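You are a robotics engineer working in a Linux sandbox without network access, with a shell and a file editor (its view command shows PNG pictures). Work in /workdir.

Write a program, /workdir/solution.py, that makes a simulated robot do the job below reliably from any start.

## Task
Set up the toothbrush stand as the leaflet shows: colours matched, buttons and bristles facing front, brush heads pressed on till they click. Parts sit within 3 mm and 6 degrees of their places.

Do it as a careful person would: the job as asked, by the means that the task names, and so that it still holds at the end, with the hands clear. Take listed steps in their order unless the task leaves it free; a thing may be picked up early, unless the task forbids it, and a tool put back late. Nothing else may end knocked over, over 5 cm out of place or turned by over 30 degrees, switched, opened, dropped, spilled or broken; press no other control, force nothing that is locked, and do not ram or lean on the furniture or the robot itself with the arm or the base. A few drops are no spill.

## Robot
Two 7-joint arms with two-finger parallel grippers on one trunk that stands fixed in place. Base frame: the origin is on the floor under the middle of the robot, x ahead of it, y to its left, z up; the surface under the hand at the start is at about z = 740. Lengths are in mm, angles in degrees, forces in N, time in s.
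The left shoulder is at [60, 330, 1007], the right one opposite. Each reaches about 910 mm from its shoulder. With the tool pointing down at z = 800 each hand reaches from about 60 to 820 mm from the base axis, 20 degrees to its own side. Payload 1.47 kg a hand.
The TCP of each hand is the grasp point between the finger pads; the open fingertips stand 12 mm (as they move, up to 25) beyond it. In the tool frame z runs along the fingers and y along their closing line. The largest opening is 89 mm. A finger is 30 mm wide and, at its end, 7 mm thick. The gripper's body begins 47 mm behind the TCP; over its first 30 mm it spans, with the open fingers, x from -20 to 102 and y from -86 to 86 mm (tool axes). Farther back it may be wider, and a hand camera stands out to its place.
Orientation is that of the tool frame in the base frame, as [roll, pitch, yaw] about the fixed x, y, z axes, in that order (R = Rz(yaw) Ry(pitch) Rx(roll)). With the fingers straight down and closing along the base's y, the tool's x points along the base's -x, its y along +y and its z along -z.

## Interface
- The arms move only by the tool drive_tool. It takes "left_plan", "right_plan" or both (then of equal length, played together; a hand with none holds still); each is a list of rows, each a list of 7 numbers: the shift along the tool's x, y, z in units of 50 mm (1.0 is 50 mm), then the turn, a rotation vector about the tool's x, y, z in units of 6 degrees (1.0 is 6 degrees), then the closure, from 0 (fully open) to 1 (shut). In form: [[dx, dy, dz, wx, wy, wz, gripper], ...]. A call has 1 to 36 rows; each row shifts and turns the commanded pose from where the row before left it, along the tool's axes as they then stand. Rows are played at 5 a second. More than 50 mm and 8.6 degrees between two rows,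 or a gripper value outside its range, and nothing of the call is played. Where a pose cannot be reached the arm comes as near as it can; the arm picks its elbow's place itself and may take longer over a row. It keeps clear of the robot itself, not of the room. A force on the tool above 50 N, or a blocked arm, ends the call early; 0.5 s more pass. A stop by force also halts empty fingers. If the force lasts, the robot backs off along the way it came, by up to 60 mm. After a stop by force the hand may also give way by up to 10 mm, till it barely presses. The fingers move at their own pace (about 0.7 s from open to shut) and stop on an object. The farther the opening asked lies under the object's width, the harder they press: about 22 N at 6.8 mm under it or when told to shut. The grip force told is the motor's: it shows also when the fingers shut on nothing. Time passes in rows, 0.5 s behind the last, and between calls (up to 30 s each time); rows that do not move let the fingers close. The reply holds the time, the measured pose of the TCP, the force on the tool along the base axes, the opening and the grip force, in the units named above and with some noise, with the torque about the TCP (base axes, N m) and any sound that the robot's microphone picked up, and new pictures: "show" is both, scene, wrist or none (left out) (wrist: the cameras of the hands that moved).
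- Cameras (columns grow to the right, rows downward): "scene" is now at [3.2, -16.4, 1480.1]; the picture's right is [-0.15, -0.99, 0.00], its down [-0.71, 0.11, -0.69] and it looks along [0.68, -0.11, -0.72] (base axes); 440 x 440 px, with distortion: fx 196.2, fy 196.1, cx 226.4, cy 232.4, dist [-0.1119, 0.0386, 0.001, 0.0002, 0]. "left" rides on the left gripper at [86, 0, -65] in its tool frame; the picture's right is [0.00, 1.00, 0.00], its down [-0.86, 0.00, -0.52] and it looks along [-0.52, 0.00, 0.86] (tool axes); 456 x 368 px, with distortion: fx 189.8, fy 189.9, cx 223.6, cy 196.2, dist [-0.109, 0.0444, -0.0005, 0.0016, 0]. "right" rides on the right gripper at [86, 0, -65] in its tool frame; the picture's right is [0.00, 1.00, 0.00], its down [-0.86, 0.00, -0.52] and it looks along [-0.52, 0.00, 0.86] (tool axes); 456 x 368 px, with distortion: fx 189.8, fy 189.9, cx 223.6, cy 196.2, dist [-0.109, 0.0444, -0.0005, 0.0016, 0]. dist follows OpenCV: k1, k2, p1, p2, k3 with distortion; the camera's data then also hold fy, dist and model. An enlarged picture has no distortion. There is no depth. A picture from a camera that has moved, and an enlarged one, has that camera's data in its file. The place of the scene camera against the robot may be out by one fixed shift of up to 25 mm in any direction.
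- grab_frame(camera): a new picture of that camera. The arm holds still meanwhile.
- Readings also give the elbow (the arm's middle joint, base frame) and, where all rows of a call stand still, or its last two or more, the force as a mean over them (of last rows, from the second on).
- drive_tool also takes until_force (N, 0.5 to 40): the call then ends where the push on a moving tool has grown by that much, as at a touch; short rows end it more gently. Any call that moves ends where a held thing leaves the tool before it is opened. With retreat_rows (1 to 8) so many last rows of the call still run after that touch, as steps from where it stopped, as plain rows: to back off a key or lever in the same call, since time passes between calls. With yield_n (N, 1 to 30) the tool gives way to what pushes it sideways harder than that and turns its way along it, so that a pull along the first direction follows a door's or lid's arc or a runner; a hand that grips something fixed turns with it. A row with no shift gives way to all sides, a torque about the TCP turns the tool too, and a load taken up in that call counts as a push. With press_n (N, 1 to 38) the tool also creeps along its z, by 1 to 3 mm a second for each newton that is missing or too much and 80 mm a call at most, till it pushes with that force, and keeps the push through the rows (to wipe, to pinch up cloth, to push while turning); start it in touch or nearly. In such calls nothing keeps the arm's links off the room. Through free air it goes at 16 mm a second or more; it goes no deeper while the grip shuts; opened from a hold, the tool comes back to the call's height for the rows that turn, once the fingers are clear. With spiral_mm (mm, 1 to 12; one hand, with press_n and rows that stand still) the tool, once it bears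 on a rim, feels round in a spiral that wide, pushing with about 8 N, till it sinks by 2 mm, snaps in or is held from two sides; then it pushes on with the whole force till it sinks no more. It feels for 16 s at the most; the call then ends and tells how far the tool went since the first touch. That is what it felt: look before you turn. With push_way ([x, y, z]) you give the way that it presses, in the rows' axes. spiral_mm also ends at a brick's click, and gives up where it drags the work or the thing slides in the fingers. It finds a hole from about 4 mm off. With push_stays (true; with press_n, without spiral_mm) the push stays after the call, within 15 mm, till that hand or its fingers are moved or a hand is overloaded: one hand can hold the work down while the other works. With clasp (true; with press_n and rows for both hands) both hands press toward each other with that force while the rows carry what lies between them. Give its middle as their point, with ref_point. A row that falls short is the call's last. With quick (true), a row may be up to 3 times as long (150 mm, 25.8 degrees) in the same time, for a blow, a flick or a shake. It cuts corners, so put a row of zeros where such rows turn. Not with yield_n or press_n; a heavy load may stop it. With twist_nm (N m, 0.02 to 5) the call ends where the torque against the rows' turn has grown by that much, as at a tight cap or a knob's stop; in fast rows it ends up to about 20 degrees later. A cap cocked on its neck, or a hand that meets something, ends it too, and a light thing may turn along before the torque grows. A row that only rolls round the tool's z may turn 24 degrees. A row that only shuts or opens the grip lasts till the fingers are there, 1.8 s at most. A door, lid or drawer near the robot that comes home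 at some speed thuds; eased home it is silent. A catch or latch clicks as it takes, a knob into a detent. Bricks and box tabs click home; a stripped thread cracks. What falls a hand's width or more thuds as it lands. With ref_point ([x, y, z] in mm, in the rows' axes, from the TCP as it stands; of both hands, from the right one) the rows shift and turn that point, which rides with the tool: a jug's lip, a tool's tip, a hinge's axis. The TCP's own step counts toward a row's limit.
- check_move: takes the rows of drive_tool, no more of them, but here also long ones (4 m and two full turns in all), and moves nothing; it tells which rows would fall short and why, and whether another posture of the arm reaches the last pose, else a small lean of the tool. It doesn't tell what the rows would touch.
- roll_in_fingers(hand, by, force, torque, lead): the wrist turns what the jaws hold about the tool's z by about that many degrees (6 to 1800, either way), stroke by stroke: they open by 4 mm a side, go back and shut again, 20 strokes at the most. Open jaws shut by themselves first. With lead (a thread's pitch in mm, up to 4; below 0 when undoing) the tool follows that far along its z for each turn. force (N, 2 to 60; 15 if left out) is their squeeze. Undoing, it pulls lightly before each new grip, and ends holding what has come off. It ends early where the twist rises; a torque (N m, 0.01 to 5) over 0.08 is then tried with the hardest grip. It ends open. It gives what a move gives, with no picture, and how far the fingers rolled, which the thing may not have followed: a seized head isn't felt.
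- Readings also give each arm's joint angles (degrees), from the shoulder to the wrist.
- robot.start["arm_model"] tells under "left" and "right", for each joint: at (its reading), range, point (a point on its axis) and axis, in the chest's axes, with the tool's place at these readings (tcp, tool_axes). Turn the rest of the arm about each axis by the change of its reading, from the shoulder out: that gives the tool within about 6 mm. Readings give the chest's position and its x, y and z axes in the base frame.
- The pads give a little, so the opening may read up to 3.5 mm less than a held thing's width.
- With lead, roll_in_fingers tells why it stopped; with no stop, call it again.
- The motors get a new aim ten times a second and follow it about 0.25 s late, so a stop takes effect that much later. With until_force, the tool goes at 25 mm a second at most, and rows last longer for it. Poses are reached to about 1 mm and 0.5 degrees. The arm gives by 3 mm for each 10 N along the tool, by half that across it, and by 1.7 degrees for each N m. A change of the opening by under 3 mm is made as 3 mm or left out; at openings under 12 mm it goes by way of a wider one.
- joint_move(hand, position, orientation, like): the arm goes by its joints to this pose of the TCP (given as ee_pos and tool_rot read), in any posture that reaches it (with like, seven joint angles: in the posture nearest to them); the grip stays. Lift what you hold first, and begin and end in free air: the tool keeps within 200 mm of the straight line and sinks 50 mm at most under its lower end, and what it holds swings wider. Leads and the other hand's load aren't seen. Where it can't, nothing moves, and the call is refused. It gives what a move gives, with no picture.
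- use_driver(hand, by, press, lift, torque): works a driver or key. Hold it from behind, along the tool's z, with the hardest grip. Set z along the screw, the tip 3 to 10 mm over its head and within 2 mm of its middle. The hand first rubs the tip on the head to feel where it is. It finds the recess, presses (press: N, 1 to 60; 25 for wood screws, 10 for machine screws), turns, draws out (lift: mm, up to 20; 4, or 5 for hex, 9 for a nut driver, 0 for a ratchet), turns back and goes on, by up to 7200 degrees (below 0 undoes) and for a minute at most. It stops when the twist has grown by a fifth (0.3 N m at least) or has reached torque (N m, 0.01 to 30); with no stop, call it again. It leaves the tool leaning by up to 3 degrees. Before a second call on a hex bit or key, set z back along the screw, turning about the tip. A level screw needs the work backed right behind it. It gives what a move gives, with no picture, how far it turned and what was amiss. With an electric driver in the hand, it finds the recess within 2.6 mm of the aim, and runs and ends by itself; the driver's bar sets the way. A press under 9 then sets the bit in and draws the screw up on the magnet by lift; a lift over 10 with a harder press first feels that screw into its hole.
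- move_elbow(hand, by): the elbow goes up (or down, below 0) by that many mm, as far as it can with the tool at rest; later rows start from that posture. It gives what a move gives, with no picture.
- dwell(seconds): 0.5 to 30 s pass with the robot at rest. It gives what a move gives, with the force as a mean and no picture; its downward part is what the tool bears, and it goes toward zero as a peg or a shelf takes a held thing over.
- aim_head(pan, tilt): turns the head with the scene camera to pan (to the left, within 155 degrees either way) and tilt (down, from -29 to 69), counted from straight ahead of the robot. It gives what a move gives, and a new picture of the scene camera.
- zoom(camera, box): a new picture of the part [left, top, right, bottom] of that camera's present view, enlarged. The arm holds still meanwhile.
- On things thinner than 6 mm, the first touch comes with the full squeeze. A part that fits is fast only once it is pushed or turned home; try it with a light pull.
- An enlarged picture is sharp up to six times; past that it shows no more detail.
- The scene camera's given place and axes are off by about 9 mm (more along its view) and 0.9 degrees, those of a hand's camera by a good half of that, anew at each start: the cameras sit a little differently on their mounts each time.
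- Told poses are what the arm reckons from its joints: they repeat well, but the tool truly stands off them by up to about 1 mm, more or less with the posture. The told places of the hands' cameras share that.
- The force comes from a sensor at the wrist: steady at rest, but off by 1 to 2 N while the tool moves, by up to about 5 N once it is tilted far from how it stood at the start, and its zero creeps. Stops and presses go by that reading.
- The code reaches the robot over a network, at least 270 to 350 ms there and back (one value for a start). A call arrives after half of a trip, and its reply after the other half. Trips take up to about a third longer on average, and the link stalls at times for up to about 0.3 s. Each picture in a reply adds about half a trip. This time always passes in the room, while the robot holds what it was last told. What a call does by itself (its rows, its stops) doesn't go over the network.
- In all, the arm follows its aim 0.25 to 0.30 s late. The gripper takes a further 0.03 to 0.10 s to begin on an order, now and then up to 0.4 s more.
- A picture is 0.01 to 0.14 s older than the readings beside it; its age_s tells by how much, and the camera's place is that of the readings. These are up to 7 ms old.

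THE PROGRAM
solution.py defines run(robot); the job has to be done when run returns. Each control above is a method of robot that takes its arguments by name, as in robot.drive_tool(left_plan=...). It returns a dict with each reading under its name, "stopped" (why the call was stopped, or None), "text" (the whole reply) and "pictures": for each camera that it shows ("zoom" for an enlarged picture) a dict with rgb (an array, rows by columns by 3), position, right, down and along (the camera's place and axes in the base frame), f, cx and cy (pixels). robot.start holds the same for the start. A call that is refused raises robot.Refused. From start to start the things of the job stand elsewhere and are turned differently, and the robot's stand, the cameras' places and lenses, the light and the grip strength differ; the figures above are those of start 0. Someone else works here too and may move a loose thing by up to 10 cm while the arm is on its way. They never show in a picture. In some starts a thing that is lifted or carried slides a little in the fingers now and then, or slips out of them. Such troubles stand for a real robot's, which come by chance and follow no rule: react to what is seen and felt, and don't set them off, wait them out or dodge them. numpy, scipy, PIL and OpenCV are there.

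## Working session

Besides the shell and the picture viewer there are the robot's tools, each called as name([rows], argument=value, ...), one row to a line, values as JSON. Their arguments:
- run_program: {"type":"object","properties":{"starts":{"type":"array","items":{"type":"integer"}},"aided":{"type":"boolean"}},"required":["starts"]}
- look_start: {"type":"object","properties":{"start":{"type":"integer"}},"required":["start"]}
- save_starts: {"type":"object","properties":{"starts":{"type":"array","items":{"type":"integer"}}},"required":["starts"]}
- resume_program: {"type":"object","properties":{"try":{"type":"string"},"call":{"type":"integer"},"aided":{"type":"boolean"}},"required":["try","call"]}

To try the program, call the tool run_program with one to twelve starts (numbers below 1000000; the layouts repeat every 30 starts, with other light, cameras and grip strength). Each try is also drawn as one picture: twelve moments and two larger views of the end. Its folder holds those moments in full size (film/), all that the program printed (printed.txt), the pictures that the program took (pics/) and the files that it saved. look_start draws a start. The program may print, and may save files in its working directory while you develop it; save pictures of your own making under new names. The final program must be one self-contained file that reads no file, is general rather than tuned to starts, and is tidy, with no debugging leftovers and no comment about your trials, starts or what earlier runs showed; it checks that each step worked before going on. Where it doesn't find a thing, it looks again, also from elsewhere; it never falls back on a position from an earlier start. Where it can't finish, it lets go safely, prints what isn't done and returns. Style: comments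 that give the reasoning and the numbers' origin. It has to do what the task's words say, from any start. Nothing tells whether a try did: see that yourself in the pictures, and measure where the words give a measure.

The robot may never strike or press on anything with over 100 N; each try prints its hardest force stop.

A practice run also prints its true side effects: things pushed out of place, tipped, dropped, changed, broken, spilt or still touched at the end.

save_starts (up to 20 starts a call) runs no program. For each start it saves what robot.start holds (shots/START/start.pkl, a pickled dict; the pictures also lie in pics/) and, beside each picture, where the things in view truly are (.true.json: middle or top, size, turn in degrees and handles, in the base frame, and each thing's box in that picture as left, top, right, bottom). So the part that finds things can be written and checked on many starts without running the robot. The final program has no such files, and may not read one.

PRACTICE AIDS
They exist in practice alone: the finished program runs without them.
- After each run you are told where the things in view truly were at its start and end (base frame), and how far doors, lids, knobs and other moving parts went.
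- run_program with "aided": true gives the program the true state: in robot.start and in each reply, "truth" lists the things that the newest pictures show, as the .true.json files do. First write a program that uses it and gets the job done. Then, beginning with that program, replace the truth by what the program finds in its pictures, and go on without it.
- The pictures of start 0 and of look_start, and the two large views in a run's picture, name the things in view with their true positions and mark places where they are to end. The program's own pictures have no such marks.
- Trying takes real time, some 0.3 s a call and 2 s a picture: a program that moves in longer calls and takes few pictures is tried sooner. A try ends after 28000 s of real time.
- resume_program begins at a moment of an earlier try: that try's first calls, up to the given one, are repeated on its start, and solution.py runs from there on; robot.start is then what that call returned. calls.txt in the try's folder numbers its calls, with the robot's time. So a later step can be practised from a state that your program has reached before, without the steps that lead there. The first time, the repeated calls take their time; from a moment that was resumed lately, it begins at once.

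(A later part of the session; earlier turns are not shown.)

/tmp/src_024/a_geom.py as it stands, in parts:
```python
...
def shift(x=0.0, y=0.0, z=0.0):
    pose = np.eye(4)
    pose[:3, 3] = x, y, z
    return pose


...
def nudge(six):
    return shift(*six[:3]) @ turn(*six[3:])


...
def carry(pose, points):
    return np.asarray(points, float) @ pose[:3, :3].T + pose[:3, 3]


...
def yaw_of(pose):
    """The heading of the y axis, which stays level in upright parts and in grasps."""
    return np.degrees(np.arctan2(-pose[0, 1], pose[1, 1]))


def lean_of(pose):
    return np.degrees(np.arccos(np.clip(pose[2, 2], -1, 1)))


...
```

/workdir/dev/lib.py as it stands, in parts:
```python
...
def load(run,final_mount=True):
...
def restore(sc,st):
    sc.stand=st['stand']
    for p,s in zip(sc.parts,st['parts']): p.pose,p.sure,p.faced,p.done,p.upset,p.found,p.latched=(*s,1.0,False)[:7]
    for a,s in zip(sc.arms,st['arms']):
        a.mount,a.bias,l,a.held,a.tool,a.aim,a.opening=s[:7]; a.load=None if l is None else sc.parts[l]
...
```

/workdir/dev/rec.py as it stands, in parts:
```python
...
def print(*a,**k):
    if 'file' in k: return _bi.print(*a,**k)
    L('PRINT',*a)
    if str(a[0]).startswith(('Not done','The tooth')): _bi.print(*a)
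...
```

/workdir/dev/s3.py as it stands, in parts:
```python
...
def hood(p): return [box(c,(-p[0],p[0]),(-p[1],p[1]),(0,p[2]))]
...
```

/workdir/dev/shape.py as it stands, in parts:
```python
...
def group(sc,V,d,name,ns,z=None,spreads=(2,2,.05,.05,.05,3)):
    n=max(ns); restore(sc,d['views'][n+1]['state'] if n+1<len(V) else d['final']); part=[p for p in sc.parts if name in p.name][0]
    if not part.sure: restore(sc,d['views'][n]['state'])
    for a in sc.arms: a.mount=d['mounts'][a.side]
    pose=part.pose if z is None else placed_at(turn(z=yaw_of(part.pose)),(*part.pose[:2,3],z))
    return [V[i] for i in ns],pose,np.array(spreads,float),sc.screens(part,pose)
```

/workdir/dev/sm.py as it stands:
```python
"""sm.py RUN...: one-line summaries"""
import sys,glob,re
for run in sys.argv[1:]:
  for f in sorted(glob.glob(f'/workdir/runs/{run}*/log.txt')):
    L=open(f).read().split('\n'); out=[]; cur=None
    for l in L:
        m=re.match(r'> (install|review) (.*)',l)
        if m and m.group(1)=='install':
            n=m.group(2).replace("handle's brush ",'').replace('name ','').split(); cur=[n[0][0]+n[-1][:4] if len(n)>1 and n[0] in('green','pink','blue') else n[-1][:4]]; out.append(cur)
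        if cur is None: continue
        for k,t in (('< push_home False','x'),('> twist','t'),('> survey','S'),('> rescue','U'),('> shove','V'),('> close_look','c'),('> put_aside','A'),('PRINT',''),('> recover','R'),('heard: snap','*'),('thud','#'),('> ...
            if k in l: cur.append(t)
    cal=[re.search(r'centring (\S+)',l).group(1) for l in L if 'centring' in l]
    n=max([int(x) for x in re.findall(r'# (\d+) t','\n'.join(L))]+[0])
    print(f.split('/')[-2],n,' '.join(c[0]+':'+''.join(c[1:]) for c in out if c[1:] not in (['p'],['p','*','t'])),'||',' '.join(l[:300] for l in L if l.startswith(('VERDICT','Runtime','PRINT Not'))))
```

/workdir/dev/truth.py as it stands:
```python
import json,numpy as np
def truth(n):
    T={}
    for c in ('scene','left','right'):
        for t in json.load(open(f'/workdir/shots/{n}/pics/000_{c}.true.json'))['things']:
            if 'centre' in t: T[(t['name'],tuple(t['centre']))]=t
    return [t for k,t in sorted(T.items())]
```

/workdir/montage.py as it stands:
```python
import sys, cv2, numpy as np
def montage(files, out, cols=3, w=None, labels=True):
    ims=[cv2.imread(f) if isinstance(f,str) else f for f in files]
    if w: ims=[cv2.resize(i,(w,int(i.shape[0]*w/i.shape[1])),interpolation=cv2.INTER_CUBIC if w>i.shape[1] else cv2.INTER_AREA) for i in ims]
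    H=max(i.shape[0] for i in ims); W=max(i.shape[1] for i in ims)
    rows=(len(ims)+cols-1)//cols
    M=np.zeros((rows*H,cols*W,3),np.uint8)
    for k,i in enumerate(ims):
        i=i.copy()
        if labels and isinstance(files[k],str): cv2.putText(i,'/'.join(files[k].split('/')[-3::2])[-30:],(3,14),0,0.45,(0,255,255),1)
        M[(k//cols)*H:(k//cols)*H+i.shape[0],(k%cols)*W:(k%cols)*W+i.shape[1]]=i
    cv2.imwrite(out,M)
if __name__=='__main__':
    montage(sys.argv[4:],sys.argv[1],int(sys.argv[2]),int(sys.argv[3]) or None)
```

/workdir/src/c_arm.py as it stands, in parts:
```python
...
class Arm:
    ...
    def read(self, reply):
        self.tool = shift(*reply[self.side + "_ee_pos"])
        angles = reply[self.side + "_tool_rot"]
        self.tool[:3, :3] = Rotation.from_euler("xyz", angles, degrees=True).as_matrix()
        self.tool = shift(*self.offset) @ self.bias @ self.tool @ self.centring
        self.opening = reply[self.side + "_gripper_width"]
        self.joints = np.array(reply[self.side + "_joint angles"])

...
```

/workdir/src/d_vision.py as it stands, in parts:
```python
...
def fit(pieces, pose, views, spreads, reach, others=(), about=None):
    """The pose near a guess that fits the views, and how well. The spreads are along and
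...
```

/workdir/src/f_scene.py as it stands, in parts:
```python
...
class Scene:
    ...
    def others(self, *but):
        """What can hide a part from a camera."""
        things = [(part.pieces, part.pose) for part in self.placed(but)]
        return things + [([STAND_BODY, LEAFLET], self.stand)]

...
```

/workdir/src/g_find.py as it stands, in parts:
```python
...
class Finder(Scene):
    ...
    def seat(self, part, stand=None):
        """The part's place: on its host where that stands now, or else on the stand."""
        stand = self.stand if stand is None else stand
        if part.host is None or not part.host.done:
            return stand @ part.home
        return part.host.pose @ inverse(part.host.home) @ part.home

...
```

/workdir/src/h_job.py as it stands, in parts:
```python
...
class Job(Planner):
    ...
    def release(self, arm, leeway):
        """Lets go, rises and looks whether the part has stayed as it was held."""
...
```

run_program(starts=[32,34,37,39,41,61,63,65,66,68], aided=true)

```text
start 32: the program ran to its end; ended at 1052 s after 587 calls; force stops 0; side effects: none; picture: runs/026_start32/film.png
truly, at the start (base frame, mm): toothbrush handle middle [576.0, 258.0, 821.0], turned -116.0 degrees; name ring middle [375.0, 181.0, 754.0], turned -91.0 degrees; bristle hood middle [471.0, 224.0, 756.0], turned 76.0 degrees; toothbrush handle middle [575.0, 178.0, 821.0], turned -76.0 degrees; name ring middle [377.0, 341.0, 754.0], turned -91.0 degrees; bristle hood middle [465.0, 167.0, 756.0], turned -13.0 degrees; toothbrush handle middle [577.0, 338.0, 821.0], turned -61.0 degrees; name ring middle [376.0, 261.0, 754.0], turned -91.0 degrees; bristle hood middle [439.0, 340.0, 756.0], turned -91.0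 degrees; drip pan middle [373.0, -317.0, 751.0], turned -93.0 degrees; mint paste tube middle [477.0, -242.0, 806.0], turned -131.0 degrees; sand timer middle [449.0, -355.0, 787.0], turned 63.0 degrees; rinsing beaker middle [520.0, -395.0, 782.0], turned -93.0 degrees; click-on brush head middle [505.0, 339.0, 780.0], turned -91.0 degrees; click-on brush head middle [504.0, 259.0, 780.0], turned -91.0 degrees; click-on brush head middle [503.0, 179.0, 780.0], turned -91.0 degrees
truly, at the end (base frame, mm): toothbrush handle middle [476.0, 37.0, 840.0], turned -90.0 degrees; name ring middle [476.0, 37.0, 896.0], turned -105.0 degrees; bristle hood middle [472.0, 38.0, 961.0], turned 90.0 degrees; toothbrush handle middle [477.0, -35.0, 840.0], turned -89.0 degrees; name ring middle [477.0, -35.0, 895.0], turned -134.0 degrees; bristle hood middle [472.0, -35.0, 961.0], turned -88.0 degrees; toothbrush handle middle [476.0, -107.0, 840.0], turned -89.0 degrees; name ring middle [475.0, -107.0, 895.0], turned -119.0 degrees; bristle hood middle [472.0, -108.0, 961.0], turned -88.0 degrees; drip pan middle [466.0, -36.0, 753.0], turned -90.0 degrees; mint paste tube middle [540.0, 52.0, 826.0], turned -90.0 degrees; sand timer middle [540.0, -8.0, 806.0], turned 94.0 degrees; rinsing beaker middle [540.0, -89.0, 819.0], turned -62.0 degrees; click-on brush head middle [474.0, 37.0, 934.0], turned -90.0 degrees; click-on brush head middle [474.0, -107.0, 934.0], turned -90.0 degrees; click-on brush head middle [474.0, -35.0, 934.0], turned -91.0 degrees
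The toothbrush stand is set up.

start 34: the program ran to its end; ended at 857 s after 505 calls; force stops 0; side effects: none; picture: runs/026_start34/film.png
truly, at the start (base frame, mm): toothbrush handle middle [515.0, 255.0, 821.0], turned -115.0 degrees; name ring middle [315.0, 175.0, 754.0], turned -90.0 degrees; bristle hood middle [476.0, 282.0, 756.0], turned -2.0 degrees; toothbrush handle middle [515.0, 175.0, 821.0], turned -75.0 degrees; bristle hood middle [396.0, 144.0, 756.0], turned -55.0 degrees; toothbrush handle middle [515.0, 335.0, 821.0], turned -60.0 degrees; bristle hood middle [377.0, 335.0, 756.0], turned -90.0 degrees; drip pan middle [334.0, -325.0, 751.0], turned -90.0 degrees; mint paste tube middle [485.0, -245.0, 806.0], turned -90.0 degrees; sand timer middle [425.0, -297.0, 787.0], turned 152.0 degrees; rinsing beaker middle [485.0, -395.0, 782.0], turned -90.0 degrees; click-on brush head middle [443.0, 335.0, 780.0], turned -90.0 degrees; click-on brush head middle [443.0, 255.0, 780.0], turned -90.0 degrees; click-on brush head middle [443.0, 175.0, 780.0], turned -90.0 degrees; yellow pyjama top middle [623.0, 505.0, 775.0], its own corners (two of the hem, then the upper outer ends) [[551.0, 506.0, 742.0], [609.0, 507.0, 741.0], [664.0, 415.0, 744.0], [560.0, 567.0, 741.0]], the middle of its top edge [722.0, 484.0, 742.0], 19% lying open; toothbrush stand middle [460.0, -35.0, 765.0], turned -90.0 degrees
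truly, at the end (base frame, mm): toothbrush handle middle [426.0, 37.0, 840.0], turned -91.0 degrees; name ring middle [425.0, 37.0, 896.0], turned -106.0 degrees; bristle hood middle [422.0, 37.0, 961.0], turned -89.0 degrees; toothbrush handle middle [426.0, -35.0, 840.0], turned -90.0 degrees; bristle hood middle [422.0, -35.0, 961.0], turned -88.0 degrees; toothbrush handle middle [426.0, -106.0, 840.0], turned -90.0 degrees; bristle hood middle [422.0, -107.0, 961.0], turned -90.0 degrees; drip pan middle [416.0, -34.0, 753.0], turned -90.0 degrees; mint paste tube middle [490.0, 52.0, 826.0], turned -90.0 degrees; sand timer middle [490.0, -8.0, 806.0], turned -178.0 degrees; rinsing beaker middle [491.0, -88.0, 819.0], turned -45.0 degrees; click-on brush head middle [423.0, 37.0, 935.0], turned -90.0 degrees; click-on brush head middle [424.0, -35.0, 934.0], turned -90.0 degrees; click-on brush head middle [424.0, -106.0, 934.0], turned -90.0 degrees; brush extras tray middle [415.0, -325.0, 748.0], turned -90.0 degrees; brush parts tray middle [414.0, 255.0, 749.0], turned -90.0 degrees
The toothbrush stand is set up.

start 37: the program ran to its end; ended at 891 s after 493 calls; force stops 0; side effects: none; picture: runs/026_start37/film.png
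truly, at the start (base frame, mm): toothbrush handle middle [565.0, 405.0, 821.0], turned -115.0 degrees; name ring middle [365.0, 325.0, 754.0], turned -90.0 degrees; bristle hood middle [502.0, 363.0, 756.0], turned -78.0 degrees; toothbrush handle middle [565.0, 325.0, 821.0], turned -75.0 degrees; name ring middle [365.0, 485.0, 754.0], turned -90.0 degrees; bristle hood middle [524.0, 293.0, 756.0], turned 57.0 degrees; toothbrush handle middle [565.0, 485.0, 821.0], turned -60.0 degrees; name ring middle [365.0, 405.0, 754.0], turned -90.0 degrees; bristle hood middle [427.0, 485.0, 756.0], turned -90.0 degrees; drip pan middle [382.0, -178.0, 751.0], turned -89.0 degrees; mint paste tube middle [532.0, -96.0, 806.0], turned -89.0 degrees; sand timer middle [533.0, -171.0, 787.0], turned -89.0 degrees; rinsing beaker middle [534.0, -246.0, 782.0], turned -89.0 degrees; click-on brush head middle [493.0, 485.0, 780.0], turned -90.0 degrees; click-on brush head middle [493.0, 405.0, 780.0], turned -90.0 degrees; click-on brush head middle [493.0, 325.0, 780.0], turned -90.0 degrees
truly, at the end (base frame, mm): toothbrush handle middle [476.0, 187.0, 840.0], turned -90.0 degrees; name ring middle [475.0, 187.0, 895.0], turned -105.0 degrees; bristle hood middle [472.0, 187.0, 961.0], turned -88.0 degrees; toothbrush handle middle [476.0, 115.0, 840.0], turned -90.0 degrees; name ring middle [476.0, 115.0, 896.0], turned -149.0 degrees; bristle hood middle [472.0, 114.0, 961.0], turned 92.0 degrees; toothbrush handle middle [476.0, 43.0, 840.0], turned -90.0 degrees; name ring middle [476.0, 43.0, 895.0], turned -135.0 degrees; bristle hood middle [472.0, 43.0, 961.0], turned -89.0 degrees; drip pan middle [468.0, 116.0, 753.0], turned -90.0 degrees; mint paste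 tube middle [540.0, 201.0, 826.0], turned -90.0 degrees; sand timer middle [540.0, 142.0, 806.0], turned -59.0 degrees; rinsing beaker middle [540.0, 61.0, 819.0], turned -59.0 degrees; click-on brush head middle [473.0, 187.0, 934.0], turned -90.0 degrees; click-on brush head middle [474.0, 115.0, 934.0], turned -90.0 degrees; click-on brush head middle [474.0, 43.0, 934.0], turned -91.0 degrees
The toothbrush stand is set up.

start 39: the program ran to its end; ended at 966 s after 547 calls; force stops 0; side effects: none; picture: runs/026_start39/film.png
truly, at the start (base frame, mm): toothbrush handle middle [565.0, 305.0, 821.0], turned -115.0 degrees; name ring middle [365.0, 225.0, 754.0], turned -90.0 degrees; bristle hood middle [437.0, 270.0, 756.0], turned 66.0 degrees; toothbrush handle middle [565.0, 225.0, 821.0], turned -75.0 degrees; name ring middle [365.0, 385.0, 754.0], turned -90.0 degrees; bristle hood middle [447.0, 204.0, 756.0], turned -171.0 degrees; toothbrush handle middle [565.0, 385.0, 821.0], turned -60.0 degrees; name ring middle [365.0, 305.0, 754.0], turned -90.0 degrees; bristle hood middle [427.0, 385.0, 756.0], turned -90.0 degrees; drip pan middle [384.0, -275.0, 751.0], turned -90.0 degrees; mint paste tube middle [504.0, -201.0, 806.0], turned -16.0 degrees; sand timer middle [535.0, -270.0, 787.0], turned -90.0 degrees; rinsing beaker middle [478.0, -275.0, 782.0], turned 80.0 degrees; click-on brush head middle [493.0, 385.0, 780.0], turned -90.0 degrees; click-on brush head middle [493.0, 305.0, 780.0], turned -90.0 degrees; click-on brush head middle [493.0, 225.0, 780.0], turned -90.0 degrees
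truly, at the end (base frame, mm): toothbrush handle middle [476.0, 87.0, 840.0], turned -90.0 degrees; name ring middle [476.0, 87.0, 896.0], turned -104.0 degrees; bristle hood middle [472.0, 87.0, 961.0], turned 91.0 degrees; toothbrush handle middle [476.0, 15.0, 840.0], turned -89.0 degrees; name ring middle [475.0, 15.0, 895.0], turned -135.0 degrees; bristle hood middle [472.0, 15.0, 961.0], turned 91.0 degrees; toothbrush handle middle [477.0, -57.0, 840.0], turned -91.0 degrees; name ring middle [476.0, -57.0, 896.0], turned -135.0 degrees; bristle hood middle [473.0, -57.0, 961.0], turned -90.0 degrees; drip pan middle [466.0, 15.0, 753.0], turned -90.0 degrees; mint paste tube middle [540.0, 101.0, 826.0], turned -90.0 degrees; sand timer middle [541.0, 41.0, 806.0], turned -60.0 degrees; rinsing beaker middle [541.0, -39.0, 819.0], turned 110.0 degrees; click-on brush head middle [474.0, 87.0, 934.0], turned -89.0 degrees; click-on brush head middle [475.0, -57.0, 934.0], turned -90.0 degrees; click-on brush head middle [474.0, 15.0, 934.0], turned -90.0 degrees
The toothbrush stand is set up.

start 41: the program ran to its end; ended at 1000 s after 580 calls; force stops 0; side effects: none; picture: runs/026_start41/film.png
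truly, at the start (base frame, mm): toothbrush handle middle [515.0, 355.0, 821.0], turned -115.0 degrees; name ring middle [315.0, 275.0, 754.0], turned -90.0 degrees; bristle hood middle [359.0, 371.0, 756.0], turned 42.0 degrees; toothbrush handle middle [515.0, 275.0, 821.0], turned -75.0 degrees; name ring middle [315.0, 435.0, 754.0], turned -90.0 degrees; bristle hood middle [400.0, 268.0, 756.0], turned 59.0 degrees; toothbrush handle middle [515.0, 435.0, 821.0], turned -60.0 degrees; name ring middle [315.0, 355.0, 754.0], turned -90.0 degrees; bristle hood middle [377.0, 435.0, 756.0], turned -90.0 degrees; drip pan middle [310.0, -218.0, 751.0], turned -94.0 degrees; mint paste tube middle [412.0, -147.0, 806.0], turned -117.0 degrees; sand timer middle [461.0, -224.0, 787.0], turned -94.0 degrees; rinsing beaker middle [401.0, -289.0, 782.0], turned -64.0 degrees; click-on brush head middle [443.0, 435.0, 780.0], turned -90.0 degrees; click-on brush head middle [443.0, 355.0, 780.0], turned -90.0 degrees; click-on brush head middle [443.0, 275.0, 780.0], turned -90.0 degrees
truly, at the end (base frame, mm): toothbrush handle middle [426.0, 137.0, 840.0], turned -90.0 degrees; name ring middle [425.0, 137.0, 895.0], turned -106.0 degrees; bristle hood middle [422.0, 136.0, 961.0], turned 91.0 degrees; toothbrush handle middle [426.0, 65.0, 840.0], turned -91.0 degrees; name ring middle [426.0, 65.0, 895.0], turned -150.0 degrees; bristle hood middle [422.0, 64.0, 960.0], turned 90.0 degrees; toothbrush handle middle [426.0, -7.0, 840.0], turned -90.0 degrees; name ring middle [427.0, -8.0, 895.0], turned -135.0 degrees; bristle hood middle [423.0, -8.0, 961.0], turned -90.0 degrees; drip pan middle [416.0, 65.0, 753.0], turned -90.0 degrees; mint paste tube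 middle [490.0, 151.0, 826.0], turned -90.0 degrees; sand timer middle [491.0, 91.0, 806.0], turned -64.0 degrees; rinsing beaker middle [490.0, 11.0, 819.0], turned -34.0 degrees; click-on brush head middle [424.0, 137.0, 934.0], turned -90.0 degrees; click-on brush head middle [424.0, 65.0, 934.0], turned -90.0 degrees; click-on brush head middle [424.0, -7.0, 934.0], turned -90.0 degrees
The toothbrush stand is set up.

start 61: the program ran to its end; ended at 952 s after 527 calls; force stops 0; side effects: none; picture: runs/026_start61/film.png
truly, at the start (base frame, mm): toothbrush handle middle [565.0, 262.0, 821.0], turned -110.0 degrees; name ring middle [372.0, 166.0, 754.0], turned -85.0 degrees; bristle hood middle [438.0, 278.0, 756.0], turned -146.0 degrees; toothbrush handle middle [572.0, 183.0, 821.0], turned -70.0 degrees; name ring middle [359.0, 326.0, 754.0], turned -85.0 degrees; bristle hood middle [460.0, 172.0, 756.0], turned 51.0 degrees; toothbrush handle middle [559.0, 342.0, 821.0], turned -55.0 degrees; name ring middle [366.0, 246.0, 754.0], turned -85.0 degrees; bristle hood middle [421.0, 331.0, 756.0], turned -85.0 degrees; drip pan middle [357.0, -338.0, 751.0], turned -83.0 degrees; mint paste tube middle [464.0, -236.0, 806.0], turned 63.0 degrees; sand timer middle [465.0, -329.0, 787.0], turned -169.0 degrees; rinsing beaker middle [515.0, -391.0, 782.0], turned -83.0 degrees; click-on brush head middle [487.0, 336.0, 780.0], turned -85.0 degrees; click-on brush head middle [493.0, 256.0, 780.0], turned -85.0 degrees; click-on brush head middle [500.0, 177.0, 780.0], turned -85.0 degrees
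truly, at the end (base frame, mm): toothbrush handle middle [476.0, 37.0, 840.0], turned -91.0 degrees; name ring middle [476.0, 37.0, 895.0], turned -107.0 degrees; bristle hood middle [472.0, 37.0, 961.0], turned -89.0 degrees; toothbrush handle middle [476.0, -35.0, 840.0], turned -90.0 degrees; name ring middle [476.0, -35.0, 896.0], turned -133.0 degrees; bristle hood middle [472.0, -35.0, 961.0], turned 90.0 degrees; toothbrush handle middle [476.0, -107.0, 840.0], turned -90.0 degrees; name ring middle [475.0, -107.0, 895.0], turned -113.0 degrees; bristle hood middle [472.0, -107.0, 961.0], turned -91.0 degrees; drip pan middle [466.0, -35.0, 753.0], turned -90.0 degrees; mint paste tube middle [540.0, 51.0, 826.0], turned -90.0 degrees; sand timer middle [540.0, -9.0, 806.0], turned -139.0 degrees; rinsing beaker middle [540.0, -89.0, 819.0], turned -53.0 degrees; click-on brush head middle [474.0, 37.0, 934.0], turned -90.0 degrees; click-on brush head middle [474.0, -35.0, 934.0], turned -91.0 degrees; click-on brush head middle [474.0, -107.0, 934.0], turned -91.0 degrees
The toothbrush stand is set up.

start 63: the program ran to its end; ended at 1026 s after 574 calls; force stops 0; side effects: none; picture: runs/026_start63/film.png
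truly, at the start (base frame, mm): toothbrush handle middle [515.0, 405.0, 821.0], turned -115.0 degrees; name ring middle [315.0, 325.0, 754.0], turned -90.0 degrees; bristle hood middle [400.0, 433.0, 756.0], turned 51.0 degrees; toothbrush handle middle [515.0, 325.0, 821.0], turned -75.0 degrees; name ring middle [315.0, 485.0, 754.0], turned -90.0 degrees; bristle hood middle [377.0, 325.0, 756.0], turned -90.0 degrees; toothbrush handle middle [515.0, 485.0, 821.0], turned -60.0 degrees; name ring middle [315.0, 405.0, 754.0], turned -90.0 degrees; bristle hood middle [377.0, 485.0, 756.0], turned -90.0 degrees; drip pan middle [334.0, -175.0, 751.0], turned -90.0 degrees; mint paste tube middle [485.0, -95.0, 806.0], turned -90.0 degrees; sand timer middle [409.0, -195.0, 787.0], turned -112.0 degrees; rinsing beaker middle [485.0, -245.0, 782.0], turned -90.0 degrees; click-on brush head middle [443.0, 485.0, 780.0], turned -90.0 degrees; click-on brush head middle [443.0, 405.0, 780.0], turned -90.0 degrees; click-on brush head middle [443.0, 325.0, 780.0], turned -90.0 degrees
truly, at the end (base frame, mm): toothbrush handle middle [426.0, 187.0, 840.0], turned -91.0 degrees; name ring middle [426.0, 187.0, 895.0], turned -105.0 degrees; bristle hood middle [422.0, 187.0, 961.0], turned 90.0 degrees; toothbrush handle middle [426.0, 115.0, 840.0], turned -90.0 degrees; name ring middle [427.0, 115.0, 895.0], turned -150.0 degrees; bristle hood middle [423.0, 115.0, 961.0], turned -89.0 degrees; toothbrush handle middle [426.0, 43.0, 840.0], turned -90.0 degrees; name ring middle [426.0, 43.0, 896.0], turned -151.0 degrees; bristle hood middle [422.0, 43.0, 961.0], turned -89.0 degrees; drip pan middle [418.0, 114.0, 753.0], turned -90.0 degrees; mint paste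 tube middle [490.0, 201.0, 826.0], turned -90.0 degrees; sand timer middle [490.0, 141.0, 806.0], turned -91.0 degrees; rinsing beaker middle [490.0, 61.0, 819.0], turned -63.0 degrees; click-on brush head middle [424.0, 187.0, 934.0], turned -90.0 degrees; click-on brush head middle [424.0, 115.0, 934.0], turned -90.0 degrees; click-on brush head middle [424.0, 43.0, 934.0], turned -90.0 degrees
The toothbrush stand is set up.

start 65: the program ran to its end; ended at 861 s after 490 calls; force stops 0; side effects: none; picture: runs/026_start65/film.png
truly, at the start (base frame, mm): toothbrush handle middle [615.0, 355.0, 821.0], turned -115.0 degrees; name ring middle [415.0, 275.0, 754.0], turned -90.0 degrees; bristle hood middle [478.0, 395.0, 756.0], turned 113.0 degrees; toothbrush handle middle [615.0, 275.0, 821.0], turned -75.0 degrees; name ring middle [415.0, 435.0, 754.0], turned -90.0 degrees; bristle hood middle [477.0, 275.0, 756.0], turned -90.0 degrees; toothbrush handle middle [615.0, 435.0, 821.0], turned -60.0 degrees; name ring middle [415.0, 355.0, 754.0], turned -90.0 degrees; bristle hood middle [477.0, 435.0, 756.0], turned -90.0 degrees; drip pan middle [423.0, -235.0, 751.0], turned -83.0 degrees; mint paste tube middle [564.0, -137.0, 806.0], turned -83.0 degrees; sand timer middle [503.0, -211.0, 787.0], turned 98.0 degrees; rinsing beaker middle [558.0, -270.0, 782.0], turned 96.0 degrees; click-on brush head middle [543.0, 435.0, 780.0], turned -90.0 degrees; click-on brush head middle [543.0, 355.0, 780.0], turned -90.0 degrees; click-on brush head middle [543.0, 275.0, 780.0], turned -90.0 degrees
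truly, at the end (base frame, mm): toothbrush handle middle [526.0, 137.0, 840.0], turned -90.0 degrees; name ring middle [525.0, 137.0, 896.0], turned -105.0 degrees; bristle hood middle [522.0, 136.0, 961.0], turned 90.0 degrees; toothbrush handle middle [526.0, 65.0, 840.0], turned -89.0 degrees; name ring middle [526.0, 65.0, 896.0], turned -135.0 degrees; bristle hood middle [522.0, 64.0, 961.0], turned -88.0 degrees; toothbrush handle middle [526.0, -7.0, 840.0], turned -89.0 degrees; name ring middle [527.0, -7.0, 895.0], turned -134.0 degrees; bristle hood middle [523.0, -7.0, 961.0], turned -89.0 degrees; drip pan middle [516.0, 66.0, 753.0], turned -90.0 degrees; mint paste tube middle [590.0, 151.0, 826.0], turned -91.0 degrees; sand timer middle [591.0, 92.0, 806.0], turned 128.0 degrees; rinsing beaker middle [590.0, 11.0, 819.0], turned 126.0 degrees; click-on brush head middle [524.0, 137.0, 934.0], turned -90.0 degrees; click-on brush head middle [524.0, 65.0, 934.0], turned -90.0 degrees; click-on brush head middle [524.0, -7.0, 934.0], turned -90.0 degrees
The toothbrush stand is set up.

start 66: the program ran to its end; ended at 839 s after 500 calls; force stops 0; side effects: none; picture: runs/026_start66/film.png
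truly, at the start (base frame, mm): toothbrush handle middle [615.0, 355.0, 821.0], turned -115.0 degrees; name ring middle [415.0, 275.0, 754.0], turned -90.0 degrees; bristle hood middle [540.0, 399.0, 756.0], turned 104.0 degrees; toothbrush handle middle [615.0, 275.0, 821.0], turned -75.0 degrees; name ring middle [415.0, 435.0, 754.0], turned -90.0 degrees; bristle hood middle [491.0, 274.0, 756.0], turned -131.0 degrees; toothbrush handle middle [615.0, 435.0, 821.0], turned -60.0 degrees; name ring middle [415.0, 355.0, 754.0], turned -90.0 degrees; bristle hood middle [477.0, 435.0, 756.0], turned -90.0 degrees; drip pan middle [430.0, -214.0, 751.0], turned -96.0 degrees; mint paste tube middle [589.0, -151.0, 806.0], turned -96.0 degrees; sand timer middle [524.0, -166.0, 787.0], turned 97.0 degrees; rinsing beaker middle [523.0, -283.0, 782.0], turned 17.0 degrees; click-on brush head middle [543.0, 435.0, 780.0], turned -90.0 degrees; click-on brush head middle [543.0, 355.0, 780.0], turned -90.0 degrees; click-on brush head middle [543.0, 275.0, 780.0], turned -90.0 degrees
truly, at the end (base frame, mm): toothbrush handle middle [526.0, 137.0, 840.0], turned -89.0 degrees; name ring middle [525.0, 137.0, 895.0], turned -98.0 degrees; bristle hood middle [522.0, 138.0, 961.0], turned 92.0 degrees; toothbrush handle middle [526.0, 65.0, 840.0], turned -90.0 degrees; name ring middle [526.0, 65.0, 896.0], turned -135.0 degrees; bristle hood middle [522.0, 65.0, 961.0], turned -88.0 degrees; toothbrush handle middle [526.0, -6.0, 840.0], turned -90.0 degrees; name ring middle [526.0, -7.0, 896.0], turned -133.0 degrees; bristle hood middle [523.0, -6.0, 961.0], turned -89.0 degrees; drip pan middle [516.0, 66.0, 753.0], turned -90.0 degrees; mint paste tube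 middle [590.0, 151.0, 826.0], turned -90.0 degrees; sand timer middle [591.0, 91.0, 806.0], turned 112.0 degrees; rinsing beaker middle [591.0, 12.0, 819.0], turned 47.0 degrees; click-on brush head middle [524.0, 65.0, 934.0], turned -91.0 degrees; click-on brush head middle [524.0, 137.0, 934.0], turned -91.0 degrees; click-on brush head middle [524.0, -6.0, 934.0], turned -91.0 degrees
The toothbrush stand is set up.

start 68: the program ran to its end; ended at 891 s after 508 calls; force stops 0; side effects: none; picture: runs/026_start68/film.png
truly, at the start (base frame, mm): toothbrush handle middle [565.0, 305.0, 821.0], turned -115.0 degrees; name ring middle [365.0, 225.0, 754.0], turned -90.0 degrees; bristle hood middle [500.0, 265.0, 756.0], turned -14.0 degrees; toothbrush handle middle [565.0, 225.0, 821.0], turned -75.0 degrees; name ring middle [365.0, 385.0, 754.0], turned -90.0 degrees; bristle hood middle [427.0, 225.0, 756.0], turned -90.0 degrees; toothbrush handle middle [565.0, 385.0, 821.0], turned -60.0 degrees; name ring middle [365.0, 305.0, 754.0], turned -90.0 degrees; bristle hood middle [427.0, 385.0, 756.0], turned -90.0 degrees; drip pan middle [360.0, -272.0, 751.0], turned -93.0 degrees; mint paste tube middle [537.0, -227.0, 806.0], turned 152.0 degrees; sand timer middle [469.0, -236.0, 787.0], turned 109.0 degrees; rinsing beaker middle [449.0, -319.0, 782.0], turned -13.0 degrees; click-on brush head middle [493.0, 385.0, 780.0], turned -90.0 degrees; click-on brush head middle [493.0, 305.0, 780.0], turned -90.0 degrees; click-on brush head middle [493.0, 225.0, 780.0], turned -90.0 degrees
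truly, at the end (base frame, mm): toothbrush handle middle [476.0, 87.0, 840.0], turned -89.0 degrees; name ring middle [477.0, 87.0, 895.0], turned -100.0 degrees; bristle hood middle [473.0, 86.0, 961.0], turned -89.0 degrees; toothbrush handle middle [476.0, 14.0, 840.0], turned -89.0 degrees; name ring middle [476.0, 14.0, 896.0], turned -134.0 degrees; bristle hood middle [472.0, 15.0, 961.0], turned -90.0 degrees; toothbrush handle middle [476.0, -57.0, 840.0], turned -88.0 degrees; name ring middle [477.0, -57.0, 896.0], turned -120.0 degrees; bristle hood middle [472.0, -57.0, 961.0], turned -88.0 degrees; drip pan middle [466.0, 15.0, 753.0], turned -90.0 degrees; mint paste tube middle [541.0, 101.0, 826.0], turned -90.0 degrees; sand timer middle [541.0, 41.0, 806.0], turned 139.0 degrees; rinsing beaker middle [540.0, -38.0, 819.0], turned 16.0 degrees; click-on brush head middle [474.0, 87.0, 934.0], turned -91.0 degrees; click-on brush head middle [474.0, 15.0, 934.0], turned -91.0 degrees; click-on brush head middle [474.0, -57.0, 934.0], turned -91.0 degrees
The toothbrush stand is set up.
```

```bash
cd /workdir/dev; export OMP_NUM_THREADS=1; python3 sm.py 026 | cut -c1-420; python3 ends.py 026 | tail -8; grep -h PRINT ../runs/026*/log.txt | sort | uniq -c
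```

```text
026_start32 586 phand:pRAScUpcp bhand:cpxxxxxx bhood:pR || VERDICT OK
026_start34 504 tube:px phood:px bhood:pxR || VERDICT green name ring [ -1. 144.   0.] yaw 0 tilt 0; pink name ring [-1. 72.  1.] yaw 0 tilt 0
026_start37 492 gring:Sp bhood:pR || VERDICT OK
026_start39 546 pan:pxx tube:pxxxxxxx bring:px bhood:pR || VERDICT OK
026_start41 579 pan:pRcpRcp bhand:pptpt bhood:pR || VERDICT pink hood [ 0. -1. -0.] yaw -0 tilt 5
026_start61 526 pan:pxx beak:RScp pring:px bhood:pR || VERDICT OK
026_start63 573 tube:px phand:pRScp bhand:ppt pring:pxxxxx bhood:pR || VERDICT OK
026_start65 489 ghood:pxx bhood:pR || VERDICT OK
026_start66 499 bhand:ppt bhood:pR || VERDICT OK
026_start68 507 pan:pxx tube:px gring:px bhood:pR || VERDICT OK
Pan 10 tilt {0: 10} yaw {0: 10} sd [1.51 1.55 0.  ] mean [0.42 0.51 0.  ]
Tube 10 tilt {0: 10} yaw {0: 9, 1: 1} sd [1.14 1.44 0.  ] mean [0.16 0.47 0.  ]
Timer 10 tilt {0: 10} yaw {0: 10} sd [1.21 1.63 0.  ] mean [ 0.54  0.67 -0.  ]
Beaker 10 tilt {0: 10} yaw {0: 10} sd [1.33 1.35 0.  ] mean [ 0.3   0.57 -0.  ]
Handle 30 tilt {0: 30} yaw {0: 16, 1: 13, 2: 1} sd [1.16 1.27 0.  ] mean [0.09 0.33 0.  ]
Ring 30 tilt {0: 30} yaw {0: 30} sd [1.2  1.23 0.5 ] mean [-0.07  0.23  0.  ]
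Head 30 tilt {0: 30} yaw {0: 19, 1: 11} sd [1.15 1.25 0.18] mean [-0.01  0.36  0.03]
Hood 30 tilt {0: 18, 1: 5, 2: 5, 3: 1, 5: 1} yaw {0: 9, 1: 12, 2: 9} sd [1.19 1.11 0.18] mean [0.23 0.13 0.47]
      1     PRINT pink handle: the held thing left the tool
      1   PRINT beaker: it is no longer where it was
      2   PRINT drip pan: the fingers met something
      1   PRINT pink handle: it has slid in the fingers
      1   PRINT pink handle: the held thing left the tool
     10 PRINT The toothbrush stand is set up.
```

```bash
cd /workdir/dev; export OMP_NUM_THREADS=1; cat > t31.py <<'E'
from lib import *
import re
rows=[]
for f in sorted(sum((glob.glob(f'/workdir/runs/{r}_start*/log.txt') for r in sys.argv[1].split(',')),[])):
    s=open(f).read()
    for m in re.finditer(r'> install (\w+) hood\n(.*?)(?=\n> )',s,re.S):
        b=m.group(2)
        if 'DEV' in b or 'PRINT' in b: continue
        ih=re.findall(r'in_hand True held \[(.*?)\] mine-true \[(.*?)\] dyaw (\S+) tilt (\d+)',b)
        rel=re.findall(r'> release.*?confirm True.*?tilt (\d+)',b,re.S)
        pushes=re.findall(r"until_force': 3.0\} \[(.*?)\] F \[(.*?)\] w \S+ (stopped in row \d+)?",b)
        pl=re.findall(r'< plan \((\w+),\[(.*?)\],\[(.*?)\]',b)
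        end=re.findall(r'> review %s hood.*?confirm True.*?mine-true \[(.*?)\].*?tilt (\d+)'%m.group(1),s,re.S)
        if not(ih and rel and end): continue
        g=np.array(pl[-1][1].split(),float); G=nudge(g); goal=nudge(np.array(pl[-1][2].split(),float))
        print(f.split('/')[-2],m.group(1)[0],pl[-1][0][0],'toolyaw %4.0f lean %2.0f'%(yaw_of(goal@G),180-lean_of(G)),'inhand',ih[-1][3],'rel',rel[-1],'end',end[-1][1],'F',[p[1] for p in pushes][-1:],len(pushes))
E
python3 t31.py 024,026 | sort -k14,14n | cut -c1-150; python3 - <<'E'
import pickle
d=pickle.load(open('/workdir/runs/026_start41/rec.pkl','rb'))
print([t for t in d['views'][-1]['truth'] if 'hood' in t['name']][:2])
E
```

```text
024_start31 g l toolyaw -177 lean  0 inhand 1 rel 0 end 0 F ['-0.2 -0.6  0.8'] 1
024_start33 b l toolyaw -177 lean  0 inhand 0 rel 0 end 0 F ['0.1 0.4 0.5'] 1
024_start33 g l toolyaw -178 lean  0 inhand 0 rel 0 end 0 F ['0.  0.7 0.3'] 1
024_start38 b l toolyaw -179 lean  0 inhand 0 rel 1 end 1 F ['0.2 1.  2. '] 1
024_start38 g l toolyaw  180 lean  0 inhand 0 rel 1 end 1 F ['0.3 1.1 2.5'] 1
024_start38 p l toolyaw -180 lean  0 inhand 0 rel 0 end 0 F ['0.4 0.8 2.3'] 1
024_start40 b l toolyaw  180 lean  0 inhand 0 rel 3 end 3 F ['0.3 0.  1.2'] 1
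024_start40 p l toolyaw -180 lean  8 inhand 0 rel 0 end 0 F ['0.5 0.1 0.6'] 1
024_start43 b l toolyaw -179 lean  0 inhand 1 rel 0 end 0 F ['-0.1  0.5  1. '] 1
024_start43 g l toolyaw  180 lean  8 inhand 1 rel 4 end 4 F ['-0.1  0.8  1.5'] 2
024_start43 p l toolyaw -180 lean  0 inhand 0 rel 2 end 2 F ['-0.2  0.7  1.4'] 1
024_start44 g l toolyaw -178 lean  0 inhand 0 rel 0 end 0 F ['0.2 0.6 1. '] 1
024_start44 p l toolyaw  180 lean  0 inhand 0 rel 0 end 0 F ['0.1 0.9 1. '] 1
024_start62 b l toolyaw -180 lean  0 inhand 0 rel 3 end 3 F ['-0.5  0.6  0.6'] 1
024_start62 g l toolyaw -179 lean  0 inhand 0 rel 4 end 4 F ['-0.4  0.2  0.5'] 2
024_start62 p l toolyaw -180 lean  0 inhand 0 rel 1 end 1 F ['-0.7  0.6  0.7'] 3
024_start67 b l toolyaw -179 lean  0 inhand 0 rel 0 end 0 F [' 0.4 -0.1  0.8'] 1
024_start67 g l toolyaw -178 lean  0 inhand 1 rel 1 end 1 F [' 0.  -0.1  0.9'] 1
026_start32 b l toolyaw -179 lean  0 inhand 0 rel 0 end 0 F ['0.6 0.7 0.1'] 1
026_start32 g l toolyaw -178 lean  0 inhand 0 rel 0 end 0 F ['0.6 0.7 0.3'] 1
026_start32 p l toolyaw -178 lean  0 inhand 1 rel 2 end 2 F ['0.5 0.6 0. '] 1
026_start34 b l toolyaw -179 lean  0 inhand 0 rel 0 end 0 F ['-0.2 -0.3  0.6'] 3
026_start34 g l toolyaw  180 lean  0 inhand 0 rel 0 end 0 F ['-0.3 -0.1  2.4'] 1
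026_start34 p l toolyaw -178 lean  0 inhand 0 rel 2 end 2 F ['-0.3 -0.1  1.2'] 3
026_start37 b l toolyaw -178 lean  0 inhand 0 rel 0 end 0 F ['-0.4  0.   0.5'] 1
026_start37 g l toolyaw -180 lean  0 inhand 0 rel 1 end 1 F ['-0.3  0.1  0.7'] 1
026_start37 p l toolyaw -179 lean  0 inhand 0 rel 3 end 3 F [' 0.  -0.2  0.5'] 1
026_start39 b l toolyaw -179 lean  0 inhand 0 rel 0 end 0 F ['0.4 0.8 0.5'] 1
026_start39 g l toolyaw -180 lean  0 inhand 1 rel 0 end 0 F ['0.2 0.7 2.2'] 1
026_start39 p l toolyaw -179 lean  0 inhand 0 rel 0 end 0 F ['0.7 0.7 0.8'] 1
026_start41 b l toolyaw -178 lean  0 inhand 1 rel 0 end 0 F ['0.1 0.1 0.6'] 1
026_start41 g l toolyaw -180 lean  0 inhand 1 rel 0 end 0 F ['-0.1  0.3  0.8'] 1
026_start41 p l toolyaw -180 lean  0 inhand 1 rel 5 end 5 F ['0.2 0.1 0.6'] 2
026_start61 b l toolyaw -179 lean  0 inhand 0 rel 2 end 2 F ['-0.1 -0.3  0.3'] 1
026_start61 g l toolyaw  180 lean  0 inhand 0 rel 2 end 2 F [' 0.  -0.6  0.2'] 1
026_start61 p l toolyaw  180 lean  0 inhand 0 rel 1 end 1 F [' 0.2 -0.6  0.4'] 1
026_start63 b l toolyaw  179 lean  0 inhand 1 rel 1 end 1 F [' 0.2 -0.4  0.8'] 1
026_start63 g l toolyaw -179 lean  0 inhand 0 rel 0 end 0 F ['0.8 0.  0.5'] 1
026_start63 p l toolyaw -179 lean  0 inhand 0 rel 0 end 0 F ['0.3 0.1 1. '] 1
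026_start65 b l toolyaw -179 lean  0 inhand 1 rel 0 end 0 F ['-0.5  0.1  0.8'] 1
026_start65 g l toolyaw   91 lean  0 inhand 0 rel 0 end 0 F ['-0.6 -0.2  0.7'] 5
026_start65 p l toolyaw -178 lean  0 inhand 0 rel 1 end 1 F ['-0.7  0.1  0.4'] 1
026_start66 b l toolyaw -178 lean  0 inhand 0 rel 1 end 1 F [' 0.1 -0.6  0.5'] 1
026_start66 g l toolyaw -179 lean  0 inhand 0 rel 0 end 0 F [' 0.2 -0.6  0.3'] 1
026_start66 p l toolyaw -178 lean  0 inhand 0 rel 0 end 0 F [' 0.  -0.6  0.2'] 1
026_start68 b l toolyaw -179 lean  0 inhand 0 rel 0 end 0 F [' 0.1 -0.2  0.3'] 1
026_start68 g l toolyaw -178 lean  0 inhand 0 rel 2 end 2 F ['-0.1 -0.3  0.7'] 1
026_start68 p l toolyaw -180 lean  0 inhand 0 rel 0 end 0 F [' 0.2 -0.1  0.7'] 1
[{'name': 'bristle hood', 'centre': [422.0, 136.0, 961.0], 'size': [16.0, 19.0, 25.0], 'yaw': 91.0, 'tilt': 0, 'foot_top_z': [948.0, 973.0]}, {'name': 'bristle hood', 'centre': [422.0, 64.0, 960.0], 'size': [16.0, 19.0, 25.0], 'yaw': 90.0, 'tilt': 5, 'foot_top_z': [947.0, 974.0]}]
```

```bash
cd /workdir/dev; export OMP_NUM_THREADS=1; cat > t32.py <<'E'
from lib import *
import re
for run,k in (('026_start41',14),('026_start37',14),('024_start60',13),('024_start62',13),('024_start43',13),('026_start41',13)):
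    sc,V,d=load(run); restore(sc,d['final']); p=sc.parts[k]
    s=open(f'/workdir/runs/{run}/log.txt').read()
    a=int(re.findall(r'> install %s\n.*?> release.*?view (\d+)'%p.name,s,re.S)[0]); b=int(re.findall(r'> review %s\n.*?view (\d+)'%p.name,s,re.S)[-1])
    c=int(re.findall(r'> review %s\n.*?view (\d+)'%sc.parts[k-9].name,s,re.S)[-1])
    pose,f=fit(p.pieces,p.pose,[V[a],V[b]],(2,2,2,6,6,4),2.5,sc.others(p,p.host),shift(*carry(p.pose,p.middle)))
    print(run,p.name,a,b,'axis lean x,y',np.degrees(pose[:2,2]),'%.2f'%f, 'off seat',carry(pose,p.middle)-carry(sc.seat(p),p.middle))
E
python3 t32.py; cd ../runs; awk '/> install paste tube/{f=1} f&&/> install sand/{exit} f' 026_start39/log.txt | grep -v "> at_home\|> plan\|> confirm" | cut -c1-170 | sed -n 12,75p
```

```text
026_start41 pink hood 108 122 axis lean x,y [-4.19 -0.11] 0.99 off seat [ 0.91 -0.37  1.4 ]
026_start37 pink hood 90 104 axis lean x,y [-2.61 -0.02] 0.98 off seat [ 0.05 -0.03  0.05]
024_start60 green hood 129 163 axis lean x,y [-4.44 -0.23] 0.98 off seat [0.1  0.32 0.13]
024_start62 green hood 137 156 axis lean x,y [-3.69 -0.01] 0.98 off seat [ 0.66 -0.23  1.21]
024_start43 green hood 143 161 axis lean x,y [-3.94  0.14] 0.99 off seat [ 0.67 -0.13  1.38]
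026_start41 green hood 103 121 axis lean x,y [-0.19  0.03] 0.99 off seat [-0.15 -0.19 -1.41]
    # 106 t 202.8 drive r 3  [ 505.1 -201.5  913.3] F [0.  0.  0.2] w 35.2  
    view 25 call 107
      fit [-0.02  0.25  1.42  0.   -0.    0.75] 0.90
    < confirm True pose [ 505.35 -198.42  746.66    0.01   -0.01   74.59] yaw 74.6 f0.90 mine-true [1.35 2.57 3.16] dyaw 0.6 tilt 0 
    > ground paste tube
    < ground None pose [ 506.26 -198.61  744.01    0.01   -0.01   74.85] yaw 74.8 f0.90 mine-true [2.26 2.38 0.51] dyaw 0.8 tilt 0 
  < approach True  
  > pick right paste tube
    # 109 t 204.9 drive r 1  [ 505.5 -201.1  908.2] F [-0.2 -0.1 -0.1] w 35.2  
    # 110 t 208.6 drive r 14 {'until_force': 4} [ 505.8 -201.2  854.9] F [-0.1  0.  -0.1] w 35.2  
    # 111 t 210.3 drive r 2  [ 505.7 -201.1  855. ] F [0.1 0.  0. ] w 13.3  
  < pick None held [   1.08   -0.14  110.17 -127.26 -127.01    0.13] 
  # 113 t 216.8 drive r 24  [541.1  99.8 904. ] F [ 0.  -0.1 -0.6] w 13.3  
  > insert right paste tube
    > aim_at_seat right paste tube
      view 26 call 114
      > in_hand right
        fit [-0.11 -0.   -0.13  0.01  0.07  0.  ] 0.63
        fit [-0.09 -0.31  3.72 -0.12  0.05  0.  ] 0.60
        fit [ 0.22  0.01 -0.28  0.   -0.11 -0.01] 0.51
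        fit [-0.12 -0.09  2.06 -0.03  0.08  0.01] 0.47
        fit [-0.19 -9.81 -3.36 -5.59  0.11 -0.01] 0.42
        fit [ 0.12  9.59 -3.71  5.4  -0.05 -0.  ] 0.60
        fit [ 0.22 -7.55  0.38 -4.2  -0.11  0.01] 0.53
        fit [ 0.22  7.13  0.58  3.97 -0.1  -0.01] 0.63
      < in_hand True held [   1.08   -0.26  110.3  -127.22 -126.97    0.06] mine-true [1.2  2.05 0.04] dyaw 0.3 tilt 0 
      fit [ 0.25  0.03 -0.   -0.   -0.   -0.01] 1.00
    < aim_at_seat [541.33 102.99 873.31 126.97 127.23  -0.05]  
    # 115 t 218.7 drive r 1  [541.   99.9 900.3] F [ 0.  -0.1 -0.5] w 13.3  
    # 116 t 219.8 drive r 1  [539.8 101.  897.3] F [ 0.  -0.1 -0.6] w 13.3  
    # 117 t 220.9 drive r 1  [540.8 100.  894. ] F [ 0.   0.1 -0.3] w 13.3  
    > push_home right paste tube
      # 118 t 223.2 drive r 23 {'until_force': 4.0} [540.8  99.7 891.4] F [-0.4 -0.3  0.1] w 13.3 stopped in row 7  
      # 119 t 225.0 drive r 20 {'until_force': 4.0} [540.1 100.1 891.3] F [-0.4 -0.2  0. ] w 13.3 stopped in row 5  
      # 120 t 226.3 drive r 2  [540.8 100.7 904. ] F [ 0.2  0.  -0.8] w 13.3  
    < push_home False  
    > aim_at_seat right paste tube
      view 27 call 121
      > in_hand right
        fit [-0.22 -0.74 -1.41 -0.43  0.1   0.  ] 0.58
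        fit [ 0.1  -4.44 -2.73 -2.65 -0.05  0.02] 0.59
        fit [ 0.17 -5.63 -0.2  -3.06 -0.06  0.02] 0.61
        fit [ 0.02  3.46  3.6   1.87  0.03 -0.01] 0.58
        fit [ -0.23 -13.2    1.48  -7.73   0.1    0.04] 0.60
        fit [ 0.04  9.51 -4.03  5.01 -0.04 -0.04] 0.58
        fit [ 0.13 -7.7   0.1  -4.19 -0.04  0.04] 0.55
        fit [ 0.17  7.12  0.45  3.89 -0.06 -0.03] 0.62
      < in_hand True held [  0.35  -0.37 111.58 127.39 127.13   0.45] mine-true [ 1.37  1.99 -1.19] dyaw -0.2 tilt 0 
      fit [ 0.3   0.27 -0.   -0.   -0.   -0.02] 1.00
    < aim_at_seat [ 541.44  103.12  874.58 -127.14 -127.38   -0.46]  
    # 122 t 228.4 drive r 1  [539.8  99.1 900.7] F [ 0.1 -0.4 -0.4] w 13.3  
    # 123 t 229.5 drive r 1  [540.4  99.4 898.4] F [ 0.   0.1 -0.4] w 13.3  
    # 124 t 230.6 drive r 1  [540.9  99.8 896.7] F [ 0.2 -0.2 -0.7] w 13.3  
    > push_home right paste tube
      # 125 t 233.2 drive r 24 {'until_force': 4.0} [541.2 100.1 891.9] F [0.1 0.1 0.3] w 13.3 stopped in row 9  
      # 126 t 235.0 drive r 19 {'until_force': 4.0} [540.8 100.1 891.9] F [ 0.  -0.1  0.7] w 13.3 stopped in row 5  
      # 127 t 236.5 drive r 2  [540.7  99.9 905.8] F [ 0.4  0.  -0.9] w 13.3  
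    < push_home False  
    # 128 t 237.6 drive r 1  [539.5 101.3 901.9] F [ 0.2  0.1 -0.6] w 13.3  
    # 129 t 238.7 drive r 1  [540.8 101.  898.7] F [ 0.1 -0.1 -0.6] w 13.3  
    # 130 t 239.8 drive r 1  [540.5 101.  895.5] F [-0.2 -0.4 -0.4] w 13.3  
    > push_home right paste tube
      # 131 t 242.3 drive r 23 {'until_force': 4.0} [540.8 100.9 892.1] F [0.1 0.  0.4] w 13.3 stopped in row 8  
      # 132 t 244.1 drive r 19 {'until_force': 4.0} [540.9 100.9 892.1] F [-0.1  0.   0.5] w 13.3 stopped in row 5  
```

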